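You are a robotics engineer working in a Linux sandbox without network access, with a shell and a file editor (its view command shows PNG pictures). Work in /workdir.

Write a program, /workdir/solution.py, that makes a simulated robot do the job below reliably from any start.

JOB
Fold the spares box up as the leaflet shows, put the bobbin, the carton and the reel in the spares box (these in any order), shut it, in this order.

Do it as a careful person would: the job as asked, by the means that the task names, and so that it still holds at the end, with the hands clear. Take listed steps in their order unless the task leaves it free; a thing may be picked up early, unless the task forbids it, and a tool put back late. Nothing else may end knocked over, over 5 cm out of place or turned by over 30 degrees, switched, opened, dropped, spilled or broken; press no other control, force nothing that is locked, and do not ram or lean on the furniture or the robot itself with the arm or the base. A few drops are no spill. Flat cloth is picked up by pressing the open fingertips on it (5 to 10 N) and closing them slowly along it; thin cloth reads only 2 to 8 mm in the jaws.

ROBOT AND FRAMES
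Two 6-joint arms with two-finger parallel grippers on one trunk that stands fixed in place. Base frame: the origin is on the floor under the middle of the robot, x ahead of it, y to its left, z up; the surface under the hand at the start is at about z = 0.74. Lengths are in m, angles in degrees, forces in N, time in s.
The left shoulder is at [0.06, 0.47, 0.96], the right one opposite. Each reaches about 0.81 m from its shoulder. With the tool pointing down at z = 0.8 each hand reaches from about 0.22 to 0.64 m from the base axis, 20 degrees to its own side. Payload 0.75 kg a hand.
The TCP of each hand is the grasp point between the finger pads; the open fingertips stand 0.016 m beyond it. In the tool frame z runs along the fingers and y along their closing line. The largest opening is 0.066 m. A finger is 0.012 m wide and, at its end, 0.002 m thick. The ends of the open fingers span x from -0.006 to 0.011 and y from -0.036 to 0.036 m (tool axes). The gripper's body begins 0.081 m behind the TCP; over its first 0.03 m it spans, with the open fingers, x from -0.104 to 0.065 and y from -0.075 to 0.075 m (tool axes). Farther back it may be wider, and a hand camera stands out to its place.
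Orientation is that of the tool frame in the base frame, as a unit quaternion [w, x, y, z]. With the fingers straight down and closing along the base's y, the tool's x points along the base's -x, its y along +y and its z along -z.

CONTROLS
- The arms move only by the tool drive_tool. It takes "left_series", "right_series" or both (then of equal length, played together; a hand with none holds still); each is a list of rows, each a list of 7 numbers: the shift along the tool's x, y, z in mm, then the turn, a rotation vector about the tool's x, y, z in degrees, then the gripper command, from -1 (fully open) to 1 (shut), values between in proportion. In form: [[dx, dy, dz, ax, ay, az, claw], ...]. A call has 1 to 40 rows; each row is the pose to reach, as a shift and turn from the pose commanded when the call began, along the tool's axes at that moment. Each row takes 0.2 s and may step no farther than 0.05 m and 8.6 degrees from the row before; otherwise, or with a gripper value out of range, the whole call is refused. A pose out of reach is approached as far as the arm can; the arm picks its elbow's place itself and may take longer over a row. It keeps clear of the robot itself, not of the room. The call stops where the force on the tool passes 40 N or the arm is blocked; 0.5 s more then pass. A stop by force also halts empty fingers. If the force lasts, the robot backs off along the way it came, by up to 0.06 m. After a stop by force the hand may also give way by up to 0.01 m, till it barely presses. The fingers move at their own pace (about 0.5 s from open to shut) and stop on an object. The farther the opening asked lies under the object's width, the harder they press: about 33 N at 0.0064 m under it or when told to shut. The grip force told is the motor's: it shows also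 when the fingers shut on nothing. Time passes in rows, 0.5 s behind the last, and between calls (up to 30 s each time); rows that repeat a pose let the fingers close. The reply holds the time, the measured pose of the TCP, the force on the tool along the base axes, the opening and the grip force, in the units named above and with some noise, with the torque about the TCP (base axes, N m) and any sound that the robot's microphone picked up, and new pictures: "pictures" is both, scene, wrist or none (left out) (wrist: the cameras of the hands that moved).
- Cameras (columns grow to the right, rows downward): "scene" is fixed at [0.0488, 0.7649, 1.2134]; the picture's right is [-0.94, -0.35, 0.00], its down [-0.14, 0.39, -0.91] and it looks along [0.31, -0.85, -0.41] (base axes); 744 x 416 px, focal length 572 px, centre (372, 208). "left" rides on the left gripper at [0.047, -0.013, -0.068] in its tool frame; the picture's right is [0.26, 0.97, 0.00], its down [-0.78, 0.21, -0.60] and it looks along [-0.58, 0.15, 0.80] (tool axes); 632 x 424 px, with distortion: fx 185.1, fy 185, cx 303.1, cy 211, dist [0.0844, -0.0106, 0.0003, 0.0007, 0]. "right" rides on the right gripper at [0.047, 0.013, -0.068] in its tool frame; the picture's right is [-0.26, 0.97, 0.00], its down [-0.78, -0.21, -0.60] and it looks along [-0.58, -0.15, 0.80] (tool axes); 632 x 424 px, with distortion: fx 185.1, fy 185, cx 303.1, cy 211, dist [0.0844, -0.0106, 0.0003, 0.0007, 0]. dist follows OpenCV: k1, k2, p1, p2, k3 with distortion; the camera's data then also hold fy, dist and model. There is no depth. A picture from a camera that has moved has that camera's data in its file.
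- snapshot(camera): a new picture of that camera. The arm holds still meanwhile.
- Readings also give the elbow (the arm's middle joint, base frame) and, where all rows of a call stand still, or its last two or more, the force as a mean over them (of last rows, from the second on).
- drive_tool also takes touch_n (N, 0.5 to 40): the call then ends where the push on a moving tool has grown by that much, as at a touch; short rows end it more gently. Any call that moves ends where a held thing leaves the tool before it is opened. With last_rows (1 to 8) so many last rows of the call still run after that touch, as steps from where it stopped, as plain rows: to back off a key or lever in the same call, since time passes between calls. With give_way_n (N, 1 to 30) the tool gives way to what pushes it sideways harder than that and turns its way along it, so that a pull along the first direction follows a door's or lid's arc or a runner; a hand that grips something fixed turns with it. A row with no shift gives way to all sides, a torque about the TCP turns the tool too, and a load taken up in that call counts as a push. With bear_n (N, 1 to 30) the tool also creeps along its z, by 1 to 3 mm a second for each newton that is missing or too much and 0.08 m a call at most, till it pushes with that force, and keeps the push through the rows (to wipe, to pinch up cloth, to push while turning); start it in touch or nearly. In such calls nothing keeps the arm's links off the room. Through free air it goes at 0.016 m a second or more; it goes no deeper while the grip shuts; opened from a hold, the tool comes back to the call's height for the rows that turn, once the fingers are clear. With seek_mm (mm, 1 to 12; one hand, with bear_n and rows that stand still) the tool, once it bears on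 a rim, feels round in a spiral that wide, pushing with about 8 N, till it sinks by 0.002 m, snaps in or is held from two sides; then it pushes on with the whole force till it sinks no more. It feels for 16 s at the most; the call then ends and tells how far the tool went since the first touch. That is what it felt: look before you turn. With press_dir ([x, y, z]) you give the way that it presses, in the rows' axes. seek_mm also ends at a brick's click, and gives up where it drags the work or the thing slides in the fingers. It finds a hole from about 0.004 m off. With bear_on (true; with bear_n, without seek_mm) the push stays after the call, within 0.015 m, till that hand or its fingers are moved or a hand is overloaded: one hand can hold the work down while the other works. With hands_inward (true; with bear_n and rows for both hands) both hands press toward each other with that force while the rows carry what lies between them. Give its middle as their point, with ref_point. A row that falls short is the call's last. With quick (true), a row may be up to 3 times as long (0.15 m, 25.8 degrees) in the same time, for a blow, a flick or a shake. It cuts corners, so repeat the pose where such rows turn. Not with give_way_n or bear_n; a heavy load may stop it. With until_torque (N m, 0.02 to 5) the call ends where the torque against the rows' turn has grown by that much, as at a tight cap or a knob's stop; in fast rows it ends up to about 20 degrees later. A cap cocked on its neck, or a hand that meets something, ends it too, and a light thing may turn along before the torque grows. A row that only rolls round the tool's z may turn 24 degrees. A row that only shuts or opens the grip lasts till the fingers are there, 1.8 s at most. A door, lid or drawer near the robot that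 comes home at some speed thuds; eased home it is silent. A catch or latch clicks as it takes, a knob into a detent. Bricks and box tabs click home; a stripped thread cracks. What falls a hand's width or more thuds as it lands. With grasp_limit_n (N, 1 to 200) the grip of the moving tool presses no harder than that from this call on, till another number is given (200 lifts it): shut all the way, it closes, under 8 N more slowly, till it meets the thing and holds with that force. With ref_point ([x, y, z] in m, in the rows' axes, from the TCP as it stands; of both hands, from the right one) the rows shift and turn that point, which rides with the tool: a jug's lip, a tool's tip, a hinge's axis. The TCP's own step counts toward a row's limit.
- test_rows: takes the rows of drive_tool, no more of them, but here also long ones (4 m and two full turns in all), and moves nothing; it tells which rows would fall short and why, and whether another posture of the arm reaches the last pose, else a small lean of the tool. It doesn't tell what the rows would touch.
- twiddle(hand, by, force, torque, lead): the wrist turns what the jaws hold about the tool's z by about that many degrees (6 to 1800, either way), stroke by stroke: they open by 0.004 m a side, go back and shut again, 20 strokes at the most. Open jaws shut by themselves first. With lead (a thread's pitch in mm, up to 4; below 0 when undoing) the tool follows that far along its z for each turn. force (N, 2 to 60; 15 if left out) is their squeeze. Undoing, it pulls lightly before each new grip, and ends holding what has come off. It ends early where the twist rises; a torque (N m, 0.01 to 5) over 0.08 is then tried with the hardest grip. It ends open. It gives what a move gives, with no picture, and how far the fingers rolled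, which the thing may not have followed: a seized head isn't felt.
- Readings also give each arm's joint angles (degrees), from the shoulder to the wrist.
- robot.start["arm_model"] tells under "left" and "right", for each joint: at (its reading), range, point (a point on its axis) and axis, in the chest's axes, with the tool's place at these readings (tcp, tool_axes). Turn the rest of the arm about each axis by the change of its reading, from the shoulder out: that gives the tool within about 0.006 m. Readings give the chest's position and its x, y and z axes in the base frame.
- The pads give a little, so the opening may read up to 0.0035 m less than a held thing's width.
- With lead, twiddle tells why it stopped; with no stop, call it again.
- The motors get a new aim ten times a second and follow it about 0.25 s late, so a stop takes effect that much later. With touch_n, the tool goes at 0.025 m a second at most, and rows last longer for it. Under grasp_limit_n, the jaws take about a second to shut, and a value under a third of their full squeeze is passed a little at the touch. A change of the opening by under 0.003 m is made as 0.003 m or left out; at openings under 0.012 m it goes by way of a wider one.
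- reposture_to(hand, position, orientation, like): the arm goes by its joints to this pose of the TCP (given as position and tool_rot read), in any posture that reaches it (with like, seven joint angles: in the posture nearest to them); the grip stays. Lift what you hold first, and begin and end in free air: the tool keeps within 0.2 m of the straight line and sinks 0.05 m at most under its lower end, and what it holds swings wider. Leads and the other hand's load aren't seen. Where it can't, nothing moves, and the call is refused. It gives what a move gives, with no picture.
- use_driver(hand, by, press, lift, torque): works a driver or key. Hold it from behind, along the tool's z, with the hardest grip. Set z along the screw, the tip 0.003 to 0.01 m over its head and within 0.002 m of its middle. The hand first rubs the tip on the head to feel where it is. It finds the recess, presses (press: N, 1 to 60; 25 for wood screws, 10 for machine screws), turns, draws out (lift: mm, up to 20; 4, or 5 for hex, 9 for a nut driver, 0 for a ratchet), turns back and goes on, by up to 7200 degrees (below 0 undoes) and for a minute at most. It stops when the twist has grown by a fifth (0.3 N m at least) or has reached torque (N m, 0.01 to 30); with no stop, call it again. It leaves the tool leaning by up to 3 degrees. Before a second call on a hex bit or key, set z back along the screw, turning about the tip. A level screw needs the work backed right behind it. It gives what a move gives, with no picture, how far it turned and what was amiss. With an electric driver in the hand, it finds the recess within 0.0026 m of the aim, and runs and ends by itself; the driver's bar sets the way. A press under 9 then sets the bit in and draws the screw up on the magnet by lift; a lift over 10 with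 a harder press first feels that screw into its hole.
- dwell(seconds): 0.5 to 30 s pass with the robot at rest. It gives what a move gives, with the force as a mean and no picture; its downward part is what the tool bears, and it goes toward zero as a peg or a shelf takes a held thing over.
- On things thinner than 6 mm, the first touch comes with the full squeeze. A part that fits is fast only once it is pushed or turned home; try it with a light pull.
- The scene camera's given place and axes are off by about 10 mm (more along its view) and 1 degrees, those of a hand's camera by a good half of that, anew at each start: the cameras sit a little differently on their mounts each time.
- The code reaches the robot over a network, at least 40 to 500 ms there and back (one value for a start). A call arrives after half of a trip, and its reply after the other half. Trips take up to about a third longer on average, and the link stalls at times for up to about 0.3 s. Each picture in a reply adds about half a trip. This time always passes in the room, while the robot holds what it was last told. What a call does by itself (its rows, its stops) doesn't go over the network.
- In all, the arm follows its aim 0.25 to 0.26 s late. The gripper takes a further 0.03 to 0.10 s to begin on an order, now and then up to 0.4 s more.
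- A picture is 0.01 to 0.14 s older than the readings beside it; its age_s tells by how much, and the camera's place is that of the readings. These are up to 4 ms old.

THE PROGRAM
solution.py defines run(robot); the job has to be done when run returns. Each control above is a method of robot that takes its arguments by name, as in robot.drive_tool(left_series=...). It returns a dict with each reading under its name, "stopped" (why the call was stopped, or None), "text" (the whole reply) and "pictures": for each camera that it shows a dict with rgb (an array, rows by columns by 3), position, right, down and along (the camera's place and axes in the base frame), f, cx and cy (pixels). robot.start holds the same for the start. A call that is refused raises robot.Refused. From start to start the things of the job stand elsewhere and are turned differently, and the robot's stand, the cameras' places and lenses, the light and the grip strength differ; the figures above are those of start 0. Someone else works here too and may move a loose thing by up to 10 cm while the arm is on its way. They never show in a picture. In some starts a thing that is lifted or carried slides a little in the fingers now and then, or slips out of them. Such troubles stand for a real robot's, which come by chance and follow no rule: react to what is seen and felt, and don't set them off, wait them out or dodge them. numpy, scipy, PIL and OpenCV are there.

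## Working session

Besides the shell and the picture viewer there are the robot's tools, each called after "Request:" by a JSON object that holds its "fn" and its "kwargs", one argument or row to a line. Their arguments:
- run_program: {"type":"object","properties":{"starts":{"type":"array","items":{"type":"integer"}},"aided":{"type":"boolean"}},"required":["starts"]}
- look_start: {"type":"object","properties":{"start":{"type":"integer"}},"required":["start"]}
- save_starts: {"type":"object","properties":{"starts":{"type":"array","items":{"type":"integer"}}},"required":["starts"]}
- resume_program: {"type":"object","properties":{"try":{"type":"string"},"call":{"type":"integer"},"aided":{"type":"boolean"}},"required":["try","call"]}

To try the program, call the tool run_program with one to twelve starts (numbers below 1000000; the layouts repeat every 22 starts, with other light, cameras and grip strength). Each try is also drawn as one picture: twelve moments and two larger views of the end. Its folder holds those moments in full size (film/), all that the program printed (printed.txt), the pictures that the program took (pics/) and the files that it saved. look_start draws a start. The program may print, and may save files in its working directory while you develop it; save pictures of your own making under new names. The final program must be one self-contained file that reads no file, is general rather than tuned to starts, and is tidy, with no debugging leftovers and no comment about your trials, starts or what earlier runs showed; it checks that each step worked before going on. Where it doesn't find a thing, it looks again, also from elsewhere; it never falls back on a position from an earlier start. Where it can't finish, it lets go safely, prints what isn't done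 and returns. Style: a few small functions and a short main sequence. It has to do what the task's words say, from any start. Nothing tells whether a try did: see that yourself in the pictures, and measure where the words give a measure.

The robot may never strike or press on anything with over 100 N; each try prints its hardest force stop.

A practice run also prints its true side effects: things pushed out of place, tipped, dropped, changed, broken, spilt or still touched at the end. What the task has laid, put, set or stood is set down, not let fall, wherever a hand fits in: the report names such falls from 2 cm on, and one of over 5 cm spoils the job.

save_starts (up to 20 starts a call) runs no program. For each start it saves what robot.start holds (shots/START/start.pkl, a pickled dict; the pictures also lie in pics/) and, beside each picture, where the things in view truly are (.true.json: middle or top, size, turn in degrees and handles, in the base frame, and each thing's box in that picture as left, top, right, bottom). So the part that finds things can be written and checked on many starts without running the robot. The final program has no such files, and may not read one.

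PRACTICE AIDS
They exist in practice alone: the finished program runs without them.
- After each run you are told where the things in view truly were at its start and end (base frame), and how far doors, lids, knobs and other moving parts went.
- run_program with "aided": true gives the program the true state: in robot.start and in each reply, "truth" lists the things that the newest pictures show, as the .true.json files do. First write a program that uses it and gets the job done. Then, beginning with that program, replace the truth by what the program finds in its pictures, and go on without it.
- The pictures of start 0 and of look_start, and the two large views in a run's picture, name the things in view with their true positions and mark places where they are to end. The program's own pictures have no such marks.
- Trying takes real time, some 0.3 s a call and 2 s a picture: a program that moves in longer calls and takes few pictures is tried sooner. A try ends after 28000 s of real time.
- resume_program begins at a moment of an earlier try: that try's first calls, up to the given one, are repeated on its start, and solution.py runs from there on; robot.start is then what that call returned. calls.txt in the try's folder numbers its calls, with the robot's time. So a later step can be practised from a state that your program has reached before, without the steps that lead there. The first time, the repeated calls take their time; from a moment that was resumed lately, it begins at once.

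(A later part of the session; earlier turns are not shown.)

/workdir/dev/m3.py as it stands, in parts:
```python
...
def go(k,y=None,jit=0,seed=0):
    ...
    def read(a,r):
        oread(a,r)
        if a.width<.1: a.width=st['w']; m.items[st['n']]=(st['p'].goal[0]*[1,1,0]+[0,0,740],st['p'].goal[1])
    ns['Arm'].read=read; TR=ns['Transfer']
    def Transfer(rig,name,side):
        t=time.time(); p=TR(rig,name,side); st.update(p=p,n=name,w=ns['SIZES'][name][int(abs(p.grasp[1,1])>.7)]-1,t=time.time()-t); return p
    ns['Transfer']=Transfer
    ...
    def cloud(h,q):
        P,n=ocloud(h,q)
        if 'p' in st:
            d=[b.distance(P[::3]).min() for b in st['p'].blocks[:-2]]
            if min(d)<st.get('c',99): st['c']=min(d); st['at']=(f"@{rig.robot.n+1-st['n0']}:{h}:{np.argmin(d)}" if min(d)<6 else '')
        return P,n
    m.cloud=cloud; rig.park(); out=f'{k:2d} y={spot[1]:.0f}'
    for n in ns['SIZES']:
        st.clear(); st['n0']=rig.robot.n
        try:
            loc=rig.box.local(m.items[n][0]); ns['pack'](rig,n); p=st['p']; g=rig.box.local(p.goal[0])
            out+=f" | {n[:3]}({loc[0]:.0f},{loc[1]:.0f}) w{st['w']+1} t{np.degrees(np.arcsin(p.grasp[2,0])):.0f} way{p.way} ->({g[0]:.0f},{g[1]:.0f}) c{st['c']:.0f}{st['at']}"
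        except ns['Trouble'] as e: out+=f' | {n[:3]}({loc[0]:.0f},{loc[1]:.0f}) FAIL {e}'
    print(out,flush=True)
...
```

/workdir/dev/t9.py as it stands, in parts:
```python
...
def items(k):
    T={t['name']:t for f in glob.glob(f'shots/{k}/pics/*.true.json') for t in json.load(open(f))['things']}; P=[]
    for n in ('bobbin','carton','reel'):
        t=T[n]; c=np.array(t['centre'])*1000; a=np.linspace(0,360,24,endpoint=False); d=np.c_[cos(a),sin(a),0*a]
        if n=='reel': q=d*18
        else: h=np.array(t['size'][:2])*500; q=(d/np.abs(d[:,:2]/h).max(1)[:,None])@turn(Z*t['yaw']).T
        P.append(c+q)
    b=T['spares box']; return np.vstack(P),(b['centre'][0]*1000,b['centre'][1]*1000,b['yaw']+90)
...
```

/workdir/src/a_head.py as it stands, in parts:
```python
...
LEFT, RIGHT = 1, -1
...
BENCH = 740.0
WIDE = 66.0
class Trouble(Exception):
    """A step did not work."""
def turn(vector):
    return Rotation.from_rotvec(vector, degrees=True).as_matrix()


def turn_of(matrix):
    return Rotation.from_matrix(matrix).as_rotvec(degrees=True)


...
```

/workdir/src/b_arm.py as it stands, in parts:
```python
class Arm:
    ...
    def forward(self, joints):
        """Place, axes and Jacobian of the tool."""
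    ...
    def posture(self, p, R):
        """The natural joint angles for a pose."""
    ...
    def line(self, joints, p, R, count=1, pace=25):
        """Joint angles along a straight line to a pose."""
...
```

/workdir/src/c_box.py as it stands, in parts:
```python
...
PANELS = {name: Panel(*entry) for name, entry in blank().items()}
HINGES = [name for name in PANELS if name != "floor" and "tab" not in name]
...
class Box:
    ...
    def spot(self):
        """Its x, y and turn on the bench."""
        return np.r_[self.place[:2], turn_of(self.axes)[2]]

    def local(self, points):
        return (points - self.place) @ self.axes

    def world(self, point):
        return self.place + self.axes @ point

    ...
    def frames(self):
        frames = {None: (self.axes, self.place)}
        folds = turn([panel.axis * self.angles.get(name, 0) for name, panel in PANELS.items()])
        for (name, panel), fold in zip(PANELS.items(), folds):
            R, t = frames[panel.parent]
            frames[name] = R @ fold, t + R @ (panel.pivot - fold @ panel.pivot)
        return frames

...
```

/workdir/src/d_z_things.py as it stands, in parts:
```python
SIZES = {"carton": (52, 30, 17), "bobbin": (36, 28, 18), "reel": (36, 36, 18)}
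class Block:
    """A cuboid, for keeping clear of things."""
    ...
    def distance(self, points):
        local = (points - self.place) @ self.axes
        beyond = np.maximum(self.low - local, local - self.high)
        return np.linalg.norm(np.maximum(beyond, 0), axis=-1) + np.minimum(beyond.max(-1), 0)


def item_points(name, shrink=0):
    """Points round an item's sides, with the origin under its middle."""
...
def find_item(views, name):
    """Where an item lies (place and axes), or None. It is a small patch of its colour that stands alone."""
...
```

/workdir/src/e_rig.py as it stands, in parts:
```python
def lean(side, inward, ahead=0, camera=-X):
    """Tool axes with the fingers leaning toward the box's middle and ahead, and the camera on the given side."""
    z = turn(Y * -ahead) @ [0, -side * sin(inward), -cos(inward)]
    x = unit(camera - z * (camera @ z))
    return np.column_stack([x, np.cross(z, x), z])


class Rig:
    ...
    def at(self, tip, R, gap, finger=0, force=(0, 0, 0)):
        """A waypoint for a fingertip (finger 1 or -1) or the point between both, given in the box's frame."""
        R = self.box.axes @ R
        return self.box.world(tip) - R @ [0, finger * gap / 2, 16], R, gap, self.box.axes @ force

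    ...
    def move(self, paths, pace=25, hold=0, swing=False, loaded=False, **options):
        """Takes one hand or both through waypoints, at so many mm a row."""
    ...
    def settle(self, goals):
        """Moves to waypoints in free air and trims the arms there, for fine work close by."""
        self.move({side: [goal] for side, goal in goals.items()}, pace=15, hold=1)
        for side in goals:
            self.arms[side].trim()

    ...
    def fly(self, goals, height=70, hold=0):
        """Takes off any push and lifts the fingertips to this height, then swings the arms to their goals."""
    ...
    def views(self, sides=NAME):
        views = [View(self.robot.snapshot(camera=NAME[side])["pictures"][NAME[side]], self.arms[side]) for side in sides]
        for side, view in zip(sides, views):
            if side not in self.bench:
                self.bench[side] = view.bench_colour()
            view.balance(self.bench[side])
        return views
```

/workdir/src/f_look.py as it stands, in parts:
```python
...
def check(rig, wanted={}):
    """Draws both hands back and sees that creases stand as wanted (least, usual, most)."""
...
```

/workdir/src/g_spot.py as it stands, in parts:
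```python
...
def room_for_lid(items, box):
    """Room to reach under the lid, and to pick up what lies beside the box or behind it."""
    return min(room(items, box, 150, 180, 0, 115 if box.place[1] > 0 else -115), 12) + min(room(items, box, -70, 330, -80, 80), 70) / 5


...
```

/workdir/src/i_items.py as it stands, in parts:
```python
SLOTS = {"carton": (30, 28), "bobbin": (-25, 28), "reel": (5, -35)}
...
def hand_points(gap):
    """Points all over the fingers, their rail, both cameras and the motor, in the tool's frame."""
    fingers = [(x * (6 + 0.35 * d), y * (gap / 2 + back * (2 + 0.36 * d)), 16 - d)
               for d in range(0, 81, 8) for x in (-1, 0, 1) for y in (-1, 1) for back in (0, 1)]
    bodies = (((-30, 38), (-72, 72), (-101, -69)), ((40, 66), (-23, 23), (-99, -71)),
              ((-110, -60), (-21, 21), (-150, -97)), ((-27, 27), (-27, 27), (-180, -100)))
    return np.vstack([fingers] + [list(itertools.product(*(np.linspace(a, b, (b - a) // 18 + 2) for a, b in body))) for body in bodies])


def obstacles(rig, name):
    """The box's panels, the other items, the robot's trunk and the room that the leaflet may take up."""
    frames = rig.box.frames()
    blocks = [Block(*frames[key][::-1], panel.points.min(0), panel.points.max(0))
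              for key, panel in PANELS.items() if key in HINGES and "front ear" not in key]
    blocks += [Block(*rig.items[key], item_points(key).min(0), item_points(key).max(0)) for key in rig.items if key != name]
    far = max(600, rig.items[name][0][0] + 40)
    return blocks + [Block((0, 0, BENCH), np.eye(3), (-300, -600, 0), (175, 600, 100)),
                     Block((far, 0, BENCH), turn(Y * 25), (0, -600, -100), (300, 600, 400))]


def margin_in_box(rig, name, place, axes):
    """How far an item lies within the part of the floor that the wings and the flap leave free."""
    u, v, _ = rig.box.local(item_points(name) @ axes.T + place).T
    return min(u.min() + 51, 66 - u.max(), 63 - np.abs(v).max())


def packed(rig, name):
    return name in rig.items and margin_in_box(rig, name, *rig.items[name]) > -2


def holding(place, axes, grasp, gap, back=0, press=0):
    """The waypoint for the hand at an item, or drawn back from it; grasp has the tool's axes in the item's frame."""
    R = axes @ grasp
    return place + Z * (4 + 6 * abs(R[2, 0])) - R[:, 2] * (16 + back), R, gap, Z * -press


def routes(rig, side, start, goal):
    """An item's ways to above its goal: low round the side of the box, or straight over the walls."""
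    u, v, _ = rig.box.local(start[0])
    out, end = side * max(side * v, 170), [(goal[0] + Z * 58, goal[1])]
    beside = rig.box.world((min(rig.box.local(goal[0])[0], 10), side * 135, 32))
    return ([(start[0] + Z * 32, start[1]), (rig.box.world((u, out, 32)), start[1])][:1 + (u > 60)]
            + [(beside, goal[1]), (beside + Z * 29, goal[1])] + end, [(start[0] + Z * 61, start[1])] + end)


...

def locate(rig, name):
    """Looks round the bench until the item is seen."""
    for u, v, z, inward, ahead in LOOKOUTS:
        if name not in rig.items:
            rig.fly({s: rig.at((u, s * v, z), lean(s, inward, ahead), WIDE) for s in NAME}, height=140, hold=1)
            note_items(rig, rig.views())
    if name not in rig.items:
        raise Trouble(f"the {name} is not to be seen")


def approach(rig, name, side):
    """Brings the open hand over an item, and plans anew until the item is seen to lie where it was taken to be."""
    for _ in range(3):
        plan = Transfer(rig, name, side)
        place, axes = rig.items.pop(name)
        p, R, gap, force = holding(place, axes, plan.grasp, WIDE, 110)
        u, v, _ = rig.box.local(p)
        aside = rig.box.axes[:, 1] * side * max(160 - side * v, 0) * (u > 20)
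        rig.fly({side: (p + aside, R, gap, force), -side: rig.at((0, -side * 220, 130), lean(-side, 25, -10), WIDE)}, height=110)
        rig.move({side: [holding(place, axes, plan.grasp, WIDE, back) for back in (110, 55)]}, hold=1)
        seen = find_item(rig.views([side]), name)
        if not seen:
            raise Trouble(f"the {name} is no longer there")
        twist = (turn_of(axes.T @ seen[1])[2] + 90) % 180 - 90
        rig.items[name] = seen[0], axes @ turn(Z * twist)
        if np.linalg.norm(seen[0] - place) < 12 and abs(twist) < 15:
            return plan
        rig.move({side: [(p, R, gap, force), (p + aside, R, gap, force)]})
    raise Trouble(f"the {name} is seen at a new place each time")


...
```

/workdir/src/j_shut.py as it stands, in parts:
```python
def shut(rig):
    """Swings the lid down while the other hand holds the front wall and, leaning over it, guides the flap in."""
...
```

```bash
cd /workdir; python3 - <<'P'
s=open('src/i_items.py').read()
i=s.index("def routes("); j=s.index("def locate(")
s=s[:i]+'''def way_in(rig, side, start, grasp):
    """The open hand's way from the side of the box to where it looks at an item."""
    high, low = (holding(*start, grasp, WIDE, back) for back in (110, 55))
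    u, v, _ = rig.box.local(high[0])
    return [(high[0] + rig.box.axes[:, 1] * side * max(190 - side * v, 0) * (u > 20), *high[1:]), high, low]


def routes(rig, side, start, goal):
    """An item's ways to above its goal: low round the side of the box, or straight over the walls."""
    u, v, _ = rig.box.local(start[0])
    low = [(start[0] + Z * 32, start[1])] + [(rig.box.world((u, side * max(side * v, 170), 32)), start[1])] * int(u > 60)
    if goal[0][2] < BENCH + 1:
        return [low + [(goal[0] + Z * 32, goal[1])]]
    beside, above = rig.box.world((min(rig.box.local(goal[0])[0], 10), side * 135, 32)), (goal[0] + Z * 58, goal[1])
    return [low + [(beside, goal[1]), (beside + Z * 29, goal[1]), above], [(start[0] + Z * 61, start[1]), above]]


class Transfer:
    """A grasp on an item, a goal and a route, all within one arm's reach and clear of everything else.

    The goal is in the box or, where no grasp suits both ends and a halt is allowed, on the bench beside it.
    """

    def __init__(self, rig, name, side, halt):
        self.rig, self.name, self.side, self.arm = rig, name, side, rig.arms[side]
        self.blocks, self.start = obstacles(rig, name), rig.items[name]
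        self.hands = {width: hand_points(min(width + 12, WIDE)) for width in (*SIZES[name][:2], WIDE)}
        self.spots = sorted(self.free_spots(), key=lambda spot: -spot[0])[:200] + list(self.halts()) * halt
        grasps = sorted(self.grasps(), key=lambda option: -option[0])[:12]
        plans = [(score + more, grasp, width, goal) for score, grasp, width in grasps for more, goal in self.goals(grasp, width)]
        for _, self.grasp, width, self.goal in sorted(plans, key=lambda plan: -plan[0])[:200]:
            for self.way, route in enumerate(routes(rig, side, self.start, self.goal)):
                if self.passable(route, width):
                    return
        raise Trouble(f"there is no clear way for the {name}")

    def clearance(self, points, poses):
        """How near points of the hand come to an obstacle at some poses; nothing where a pose is too far."""
        if any(np.linalg.norm(p - 200 * R[:, 2] - self.arm.points[1]) > 572 for p, R, *_ in poses):
            return 0
        return self.room(np.vstack([points @ R.T + p for p, R, *_ in poses]))

    def room(self, cloud):
        return min(block.distance(cloud).min() for block in self.blocks)

    def grasps(self):
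        for yaw, tilt in itertools.product(range(0, 360, 30 if self.name == "reel" else 90), range(-36, 37, 12)):
            grasp, width = turn(Z * yaw) @ lean(self.side, 0, tilt), SIZES[self.name][yaw % 180 == 0]
            room = self.clearance(self.hands[WIDE], [holding(*self.start, grasp, WIDE, back) for back in (0, 40, 80, 110)])
            if room > 1.5:
                with contextlib.suppress(Trouble):
                    joints = self.arm.posture(*holding(*self.start, grasp, WIDE, 55)[:2])
                    yield min(room, 14) - 0.06 * abs(tilt) - 0.3 * max(width - 30, 0) - 0.01 * abs(joints[5]), grasp, width

    def free_spots(self):
        for u, v, yaw in itertools.product(range(-30, 41, 10), range(-40, 41, 10), range(0, 360, 30)):
            place, axes = self.rig.box.world((u, v, 3)), self.rig.box.axes @ turn(Z * yaw)
            room = margin_in_box(self.rig, self.name, place, axes) > 4 and self.room(item_points(self.name) @ axes.T + place)
            if room > 4:
                yield 0.5 * min(room, 10) - 0.2 * np.hypot(*np.subtract((u, v), SLOTS[self.name])), (place, axes)

    def halts(self):
        for u, v, yaw in itertools.product((-50, 0, 50), (165, 215), (0, 60, 120, 180, 240, 300)):
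            place, axes = self.rig.box.world((u, self.side * v, 0)), turn(Z * yaw)
            if self.room(item_points(self.name) @ axes.T + place) > 35:
                yield -1.5 - 0.01 * abs(u), (place, axes)

    def goals(self, grasp, width):
        for score, (place, axes) in self.spots:
            swing = abs(turn_of(self.start[1].T @ axes)[2])
            room = swing < 150 and self.clearance(self.hands[width], [holding(place + Z * z, axes, grasp, 0) for z in (0, 45, 95)])
            if room > 1.5:
                yield score + 1.5 * min(room, 10) - 0.015 * swing, (place, axes)

    def passable(self, route, width):
        path = way_in(self.rig, self.side, self.start, self.grasp) + [holding(*pose, self.grasp, 0) for pose in (self.start, *route, self.goal)]
        try:
            legs = [[self.arm.posture(*path[0][:2])]]
            for p, R, *_ in path[1:]:
                legs.append(self.arm.line(legs[-1][-1], p, R))
        except Trouble:
            return False
        joints = np.vstack(legs)
        if np.abs(np.diff(joints, axis=0)).max() > 16 or np.abs(joints[:, 4]).min() < 12 or np.abs(joints).max() > 155:
            return False
        p, R, *_ = holding(np.zeros(3), np.eye(3), self.grasp, 0)
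        loaded = np.vstack([self.hands[width], (item_points(self.name) - p) @ R])
        return all(self.clearance(points, [self.arm.forward(each) for each in np.vstack(part)]) > 1.5
                   for points, part in ((self.hands[WIDE], legs[:4]), (loaded, legs[4:])))


'''+s[j:]
i=s.index("def approach(")
s=s[:i]+'''def approach(rig, name, side, halt):
    """Brings the open hand over an item, and plans anew until the item is seen to lie where it was taken to be."""
    for _ in range(3):
        plan = Transfer(rig, name, side, halt)
        place, axes = rig.items.pop(name)
        path = way_in(rig, side, (place, axes), plan.grasp)
        rig.fly({side: path[0], -side: rig.at((0, -side * 220, 130), lean(-side, 25, -10), WIDE)}, height=110)
        rig.move({side: path[1:]}, hold=1)
        seen = find_item(rig.views([side]), name)
        if seen:
            twist = (turn_of(axes.T @ seen[1])[2] + 90) % 180 - 90
            rig.items[name] = seen[0], axes @ turn(Z * twist)
            if np.linalg.norm(seen[0] - place) < 12 and abs(twist) < 15:
                return plan
        rig.move({side: path[1::-1]})
        locate(rig, name)
    raise Trouble(f"the {name} is seen at a new place each time")


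def transfer(rig, name, halt):
    """Picks an item up and sets it down."""
    side = LEFT if rig.box.local(rig.items[name][0])[1] > 0 else RIGHT
    plan, arm = approach(rig, name, side, halt), rig.arms[side]
    start, (place, axes), grasp = rig.items.pop(name), plan.goal, plan.grasp
    rig.settle({side: holding(*start, grasp, WIDE, 28)})
    rig.move({side: [holding(*start, grasp, gap) for gap in (WIDE, 0)]}, pace=12, hold=1)
    route = [holding(*pose, grasp, 0) for pose in routes(rig, side, start, plan.goal)[plan.way]]
    for part in (route[:1], route[1:], [holding(place + Z * 10, axes, grasp, 0)], [holding(place - Z, axes, grasp, 0, press=3)]):
        if not 14 < arm.width < 58:
            raise Trouble(f"the {name} is not in the fingers")
        rig.move({side: part}, pace=18, loaded=True)
    arm.gap, gap = max(arm.width - 4, 0), min(arm.width + 12, WIDE)
    rig.move({side: [holding(place, axes, grasp, gap)]}, hold=1)
    rig.move({side: [holding(place + Z * z, axes, grasp, gap) for z in (25, 95)]}, pace=18)
    check(rig)


def pack(rig, name):
    """Puts an item into the box, unless it is seen to lie well in there."""
    locate(rig, name)
    for halt in (True, False):
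        if not packed(rig, name):
            transfer(rig, name, halt)
            locate(rig, name)
    if not packed(rig, name):
        raise Trouble(f"the {name} does not lie well in the box")
'''
open('src/i_items.py','w').write(s)
s=open('dev/m3.py').read()
s=s.replace("def Transfer(rig,name,side):","def Transfer(rig,name,side,halt):").replace("p=TR(rig,name,side);","p=TR(rig,name,side,halt); st['h']=st.get('h','')+'H'*int(p.goal[0][2]<741);").replace("way{p.way} ->","way{p.way}{st['h']} ->")
open('dev/m3.py','w').write(s)
P
./b dev/d.py; (timeout 570 python3 dev/m3.py "range(0,11)" > v/m0.txt 2>&1 & timeout 570 python3 dev/m3.py "range(11,22)" > v/m1.txt 2>&1; wait); cat v/m0.txt v/m1.txt | cut -c1-200
```

```text
 0 y=-25 | car(77,233) w30 t12 way0 ->(20,30) c12 | bob(115,311) w36 t0 way0H ->(-30,20) c9 | ree(-95,-193) w36 t0 way0 ->(0,-40) c18
 1 y=-45 | car(161,163) w52 t-12 way0 ->(20,10) c10 | bob(-31,215) w28 t0 way0 ->(-20,30) c10 | ree(19,-161) w36 t0 way0 ->(0,-40) c10
 2 y=25 | car(43,185) w30 t0 way0 ->(30,30) c11 | bob(-51,177) w28 t0 way0 ->(-20,30) c12 | ree(-9,-197) w36 t0 way0 ->(0,-30) c11
 3 y=5 | car(224,181) w52 t-12 way0 ->(20,30) c9 | bob(98,171) w28 t0 way0H ->(-20,-10) c11 | ree(43,-163) w36 t12 way0H ->(20,-40) c7
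 4 y=-65 | car(63,195) w30 t-24 way0 ->(20,20) c15 | bob(149,135) w28 t36 way0H ->(-20,-20) c4@21:1:13 | ree(5,-183) w36 t0 way0H ->(20,-30) c6@22:-1:12
 5 y=25 | car(151,232) w30 t0 way0 ->(30,30) c11 | bob(-43,267) w36 t0 way0 ->(-20,20) c13 | ree(48,-167) w36 t0 way0 ->(0,-40) c18
 6 y=25 | car(133,209) w30 t-12 way0 ->(30,20) c10 | bob(-47,218) w36 t0 way0 ->(-20,20) c13 | ree(145,-184) w36 t0 way0 ->(0,-40) c-1@7:-1:5
 7 y=-25 | car(209,261) w30 t24 way0 ->(20,30) c12 | bob(38,258) w36 t0 way0H ->(-30,20) c9 | ree(-23,-183) w36 t0 way0 ->(0,-40) c18
 8 y=-25 | car(81,194) w30 t-12 way0 ->(30,20) c10 | bob(-54,205) w28 t0 way0 ->(-20,30) c12 | ree(-3,-262) w36 t0 way0 ->(0,-30) c11
 9 y=-65 | car(193,117) w30 t-24 way0H ->(20,20) c15 | bob(54,161) w28 t-24 way0H ->(0,-30) c15 | ree(-76,-177) w36 t-12 way0H ->(40,-30) c1@23:-1:5
10 y=45 | car(-43,260) w30 t0 way0 ->(30,30) c11 | bob(174,223) w28 t0 way0 ->(-20,30) c12 | ree(8,-168) w36 t0 way0 ->(0,-40) c18
11 y=-45 | car(72,179) w30 t-12 way0 ->(20,10) c11 | bob(251,165) w36 t0 way0H ->(-30,30) c8 | ree(76,-267) w36 t0 way0 ->(0,-40) c10
12 y=55 | car(61,250) w30 t0 way0 ->(30,30) c11 | bob(-8,250) w28 t0 way0 ->(-20,30) c12 | ree(65,-172) w36 t12 way0 ->(0,-30) c13
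13 y=-45 | car(155,181) w30 t-12 way0 ->(20,10) c11 | bob(78,168) w36 t0 way0H ->(-30,30) c8 | ree(-18,-267) w36 t0 way0 ->(0,-40) c10
14 y=-65 | car(66,184) w30 t24 way0 ->(20,20) c15 | bob(231,151) w28 t-24 way1H ->(0,-30) c15 | ree(-81,-235) w36 t-12 way0H ->(40,-30) c1@23:-1:5
15 y=-65 | car(231,204) w30 t36 way0 ->(30,20) c11 | bob(60,160) w28 t12 way0H ->(-20,30) c4@21:1:2 | ree(-66,-245) w36 t0 way0 ->(0,-30) c11
16 y=-65 | car(102,190) w30 t-12 way0 ->(10,20) c12 | bob(-82,154) w28 t36 way0H ->(0,-40) c4@21:1:13 | ree(164,-179) w36 t0 way0H ->(40,-20) c-0@21:-1:11
17 y=-65 | car(184,146) w30 t-24 way0 ->(20,0) c15 | bob(44,201) w28 t-12 way0H ->(-20,40) c2@22:1:2 | ree(120,-162) w36 t12 way0H ->(-10,-40) c10
18 y=25 | car(-29,206) w30 t0 way0 ->(30,30) c11 | bob(49,171) w36 t0 way0 ->(-20,20) c13 | ree(1,-168) w36 t0 way0 ->(0,-40) c18
19 y=25 | car(54,194) w30 t0 way0 ->(30,30) c11 | bob(223,181) w36 t-12 way0 ->(-20,20) c9 | ree(12,-213) w36 t0 way0 ->(0,-40) c18
20 y=-5 | car(170,173) w30 t0 way0 ->(30,30) c11 | bob(93,196) w36 t0 way0 ->(-20,20) c13 | ree(103,-167) w36 t0 way0 ->(0,-30) c11
21 y=25 | car(120,183) w30 t-12 way0 ->(30,20) c10 | bob(244,202) w36 t0 way0H ->(-20,20) c13 | ree(-24,-174) w36 t0 way0 ->(0,-40) c18
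```

```bash
cd /workdir; python3 - <<'P'
def sub(f,a,b):
    s=open(f).read(); assert s.count(a)==1,(f,a,s.count(a)); open(f,'w').write(s.replace(a,b))
I='src/i_items.py'
sub(I,'''    frames = rig.box.frames()
    blocks = [Block(*frames[key][::-1], panel.points.min(0), panel.points.max(0))
              for key, panel in PANELS.items() if key in HINGES and "front ear" not in key]
''','''    blocks = []
    for key, (axes, place) in rig.box.frames().items():
        if key in HINGES and "front ear" not in key:
            spare = 9 * (key.split()[-1] in ("lid", "flap", "wing"))
            blocks.append(Block(place, axes, PANELS[key].points.min(0) - spare, PANELS[key].points.max(0) + spare))
''')
sub(I,"yield -1.5 - 0.01 * abs(u)","yield -5 - 0.01 * abs(u)")
sub(I,"((-110, -60), (-21, 21), (-150, -97))","((-110, -45), (-21, 21), (-150, -97))")
sub('dev/m3.py',"for b in st['p'].blocks[:-2]]","for b in st['p'].blocks[:-2]]; d=[x+9*(i in(4,5,8,11)) for i,x in enumerate(d)]")
P
./b dev/d.py; (timeout 570 python3 dev/m3.py "[4,9,14,15,16,17,11]" -45 > v/m0.txt 2>&1 & timeout 570 python3 dev/m3.py "[0,3,6,7,21,9,14]" > v/m1.txt 2>&1; wait); cat v/m0.txt v/m1.txt | cut -c1-200
```

```text
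 4 y=-45 | car(63,175) w30 t-24 way0 ->(30,20) c12 | bob(149,115) w28 t0 way0H ->(-20,30) c12 | ree(5,-203) w36 t0 way0 ->(0,-30) c11
 9 y=-45 | car(193,97) w30 t-24 way0H ->(30,20) c12 | bob(54,141) w36 t0 way0H ->(-30,30) c8 | ree(-76,-197) w36 t0 way0 ->(0,-30) c11
14 y=-45 | car(66,164) w30 t12 way0 ->(0,20) c8 | bob(231,131) FAIL there is no clear way for the bobbin | ree(-81,-255) w36 t12 way0 ->(10,-40) c11
15 y=-45 | car(231,184) w52 t-24 way0 ->(30,0) c10 | bob(60,140) w28 t-24 way0 ->(-20,10) c7 | ree(-66,-265) w36 t0 way0 ->(-10,-40) c8
16 y=-45 | car(102,170) w30 t12 way0 ->(0,20) c8 | bob(-82,134) w28 t24 way0H ->(0,-40) c9 | ree(164,-199) w36 t12 way0H ->(40,-10) c8
17 y=-45 | car(184,126) w30 t12 way0H ->(20,30) c9 | bob(44,181) w36 t0 way0 ->(-30,30) c8 | ree(120,-182) w36 t0 way0 ->(0,-30) c8
11 y=-45 | car(72,179) w30 t-12 way0 ->(10,20) c19 | bob(251,165) w28 t24 way0H ->(0,-30) c13 | ree(76,-267) w36 t12 way0H ->(40,-30) c3@22:-1:13
 0 y=-25 | car(77,233) w30 t-12 way0 ->(20,20) c17 | bob(115,311) w36 t0 way0 ->(-30,20) c10 | ree(-95,-193) w36 t0 way0 ->(0,-30) c11
 3 y=5 | car(224,181) w52 t-24 way0 ->(30,20) c14 | bob(98,171) w28 t0 way0 ->(-20,10) c13 | ree(43,-163) w36 t0 way0 ->(-10,-40) c8
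 6 y=25 | car(133,209) w30 t-12 way0 ->(20,20) c17 | bob(-47,218) w36 t0 way0 ->(-30,20) c10 | ree(145,-184) w36 t0 way0 ->(0,-30) c8
 7 y=-25 | car(209,261) w30 t24 way0 ->(20,30) c12 | bob(38,258) w36 t0 way0 ->(-30,20) c6@9:1:2 | ree(-23,-183) w36 t0 way0 ->(0,-30) c11
21 y=25 | car(120,183) w30 t-12 way0 ->(20,20) c17 | bob(244,202) w36 t-24 way0 ->(-30,20) c7 | ree(-24,-174) w36 t0 way0 ->(0,-30) c11
 9 y=-65 | car(193,117) w30 t-24 way0H ->(20,20) c15 | bob(54,161) w28 t-24 way0H ->(-10,-30) c9 | ree(-76,-177) w36 t12 way0H ->(30,-30) c6@22:-1:12
14 y=-65 | car(66,184) w30 t24 way0 ->(20,20) c15 | bob(231,151) FAIL there is no clear way for the bobbin | ree(-81,-235) w36 t0 way0 ->(0,-30) c11
```

```bash
cd /workdir; python3 - <<'P'
def sub(f,a,b):
    s=open(f).read(); assert s.count(a)==1,(f,a,s.count(a)); open(f,'w').write(s.replace(a,b))
I='src/i_items.py'
sub(I,'''        for yaw, tilt in itertools.product(range(0, 360, 30 if self.name == "reel" else 90), range(-36, 37, 12)):
            grasp, width = turn(Z * yaw) @ lean(self.side, 0, tilt), SIZES[self.name][yaw % 180 == 0]
''','''        """Grasps across the item or along it. One a little askew turns the item to the jaws as they shut."""
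        for yaw, skew, tilt in itertools.product((0, 90, 180, 270), (0, -25, 25), range(-36, 37, 12)):
            grasp, width = turn(Z * (yaw + skew)) @ lean(self.side, 0, tilt), SIZES[self.name][yaw % 180 == 0]
            cost = 0.06 * abs(tilt) + 0.3 * max(width - 30, 0) + abs(skew) * (self.name != "reel") * width / 110
''')
sub(I,"yield min(room, 14) - 0.06 * abs(tilt) - 0.3 * max(width - 30, 0) - 0.01 * abs(joints[5]), grasp, width","yield min(room, 14) - cost - 0.01 * abs(joints[5]), grasp, width")
sub('src/g_spot.py',"+ min(room(items, box, -70, 330, -80, 80), 70) / 5","+ min(room(items, box, -70, 330, -80, 80), 60) / 8")
P
./b dev/d.py; (timeout 570 python3 dev/m3.py "[14,4,9,15,16,17,11]" > v/m0.txt 2>&1 & timeout 570 python3 dev/m3.py "[14,4,9,15,16,17,11]" -25 > v/m1.txt 2>&1; wait); cat v/m0.txt v/m1.txt | cut -c1-200
```

```text
14 y=-65 | car(66,184) w30 t24 way0 ->(20,20) c15 | bob(231,151) w28 t-24 way1H ->(-10,-30) c9 | ree(-81,-235) w36 t12 way0H ->(30,-30) c6@22:-1:12
 4 y=-65 | car(63,195) w30 t-24 way0 ->(20,20) c15 | bob(149,135) w28 t24 way0H ->(0,-30) c13 | ree(5,-183) w36 t12 way0H ->(40,-30) c3@22:-1:13
 9 y=-65 | car(193,117) w30 t-24 way0H ->(20,20) c15 | bob(54,161) w28 t-24 way0H ->(-10,-30) c9 | ree(-76,-177) w36 t12 way0H ->(30,-30) c6@22:-1:12
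15 y=-65 | car(231,204) w30 t-24 way0 ->(20,30) c10 | bob(60,160) w28 t24 way0H ->(0,-30) c13 | ree(-66,-245) w36 t12 way0H ->(40,-20) c8
16 y=-65 | car(102,190) w30 t-12 way0 ->(10,20) c9 | bob(-82,154) w28 t24 way0H ->(-10,-30) c7 | ree(164,-179) w36 t12 way0H ->(30,-30) c3@22:-1:13
17 y=-65 | car(184,146) w30 t-24 way0 ->(10,0) c10 | bob(44,201) FAIL there is no clear way for the bobbin | ree(120,-162) w36 t0 way0H ->(-20,-30) c5@22:-1:12
11 y=-35 | car(72,169) w30 t-12 way0 ->(20,20) c17 | bob(251,155) w36 t0 way0H ->(-30,20) c10 | ree(76,-277) w36 t0 way0 ->(0,-30) c10
14 y=-25 | car(66,144) w30 t-12 way0 ->(20,20) c16 | bob(231,111) w36 t0 way0H ->(-30,20) c9 | ree(-81,-275) w36 t12 way0 ->(0,-30) c9
 4 y=-25 | car(63,155) w30 t-12 way0 ->(20,20) c17 | bob(149,95) w36 t0 way0H ->(-30,20) c10 | ree(5,-223) w36 t0 way0 ->(0,-30) c12
 9 y=-25 | car(193,77) FAIL there is no clear way for the carton | bob(54,121) w28 t24 way0 ->(-10,0) c12 | ree(-76,-217) w36 t12 way0 ->(10,-40) c8
15 y=-25 | car(231,164) w30 t-24 way0 ->(20,30) c10 | bob(60,120) w28 t-24 way0 ->(-20,-20) c10 | ree(-66,-285) w36 t12 way0 ->(30,-30) c10
16 y=-25 | car(102,150) w30 t12 way0 ->(0,20) c8 | bob(-82,114) w28 t-24 way0H ->(-20,-30) c9 | ree(164,-219) w36 t12 way0H ->(30,-20) c9
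17 y=-25 | car(184,106) w30 t12 way0H ->(20,30) c12 | bob(44,161) w36 t0 way0 ->(-30,20) c9 | ree(120,-202) w36 t0 way0 ->(0,-30) c12
11 y=-25 | car(72,159) w30 t0 way0 ->(0,20) c16 | bob(251,145) w28 t-24 way0H ->(30,-20) c12 | ree(76,-287) w36 t-12 way0H ->(-10,-40) c5@22:-1:2
```

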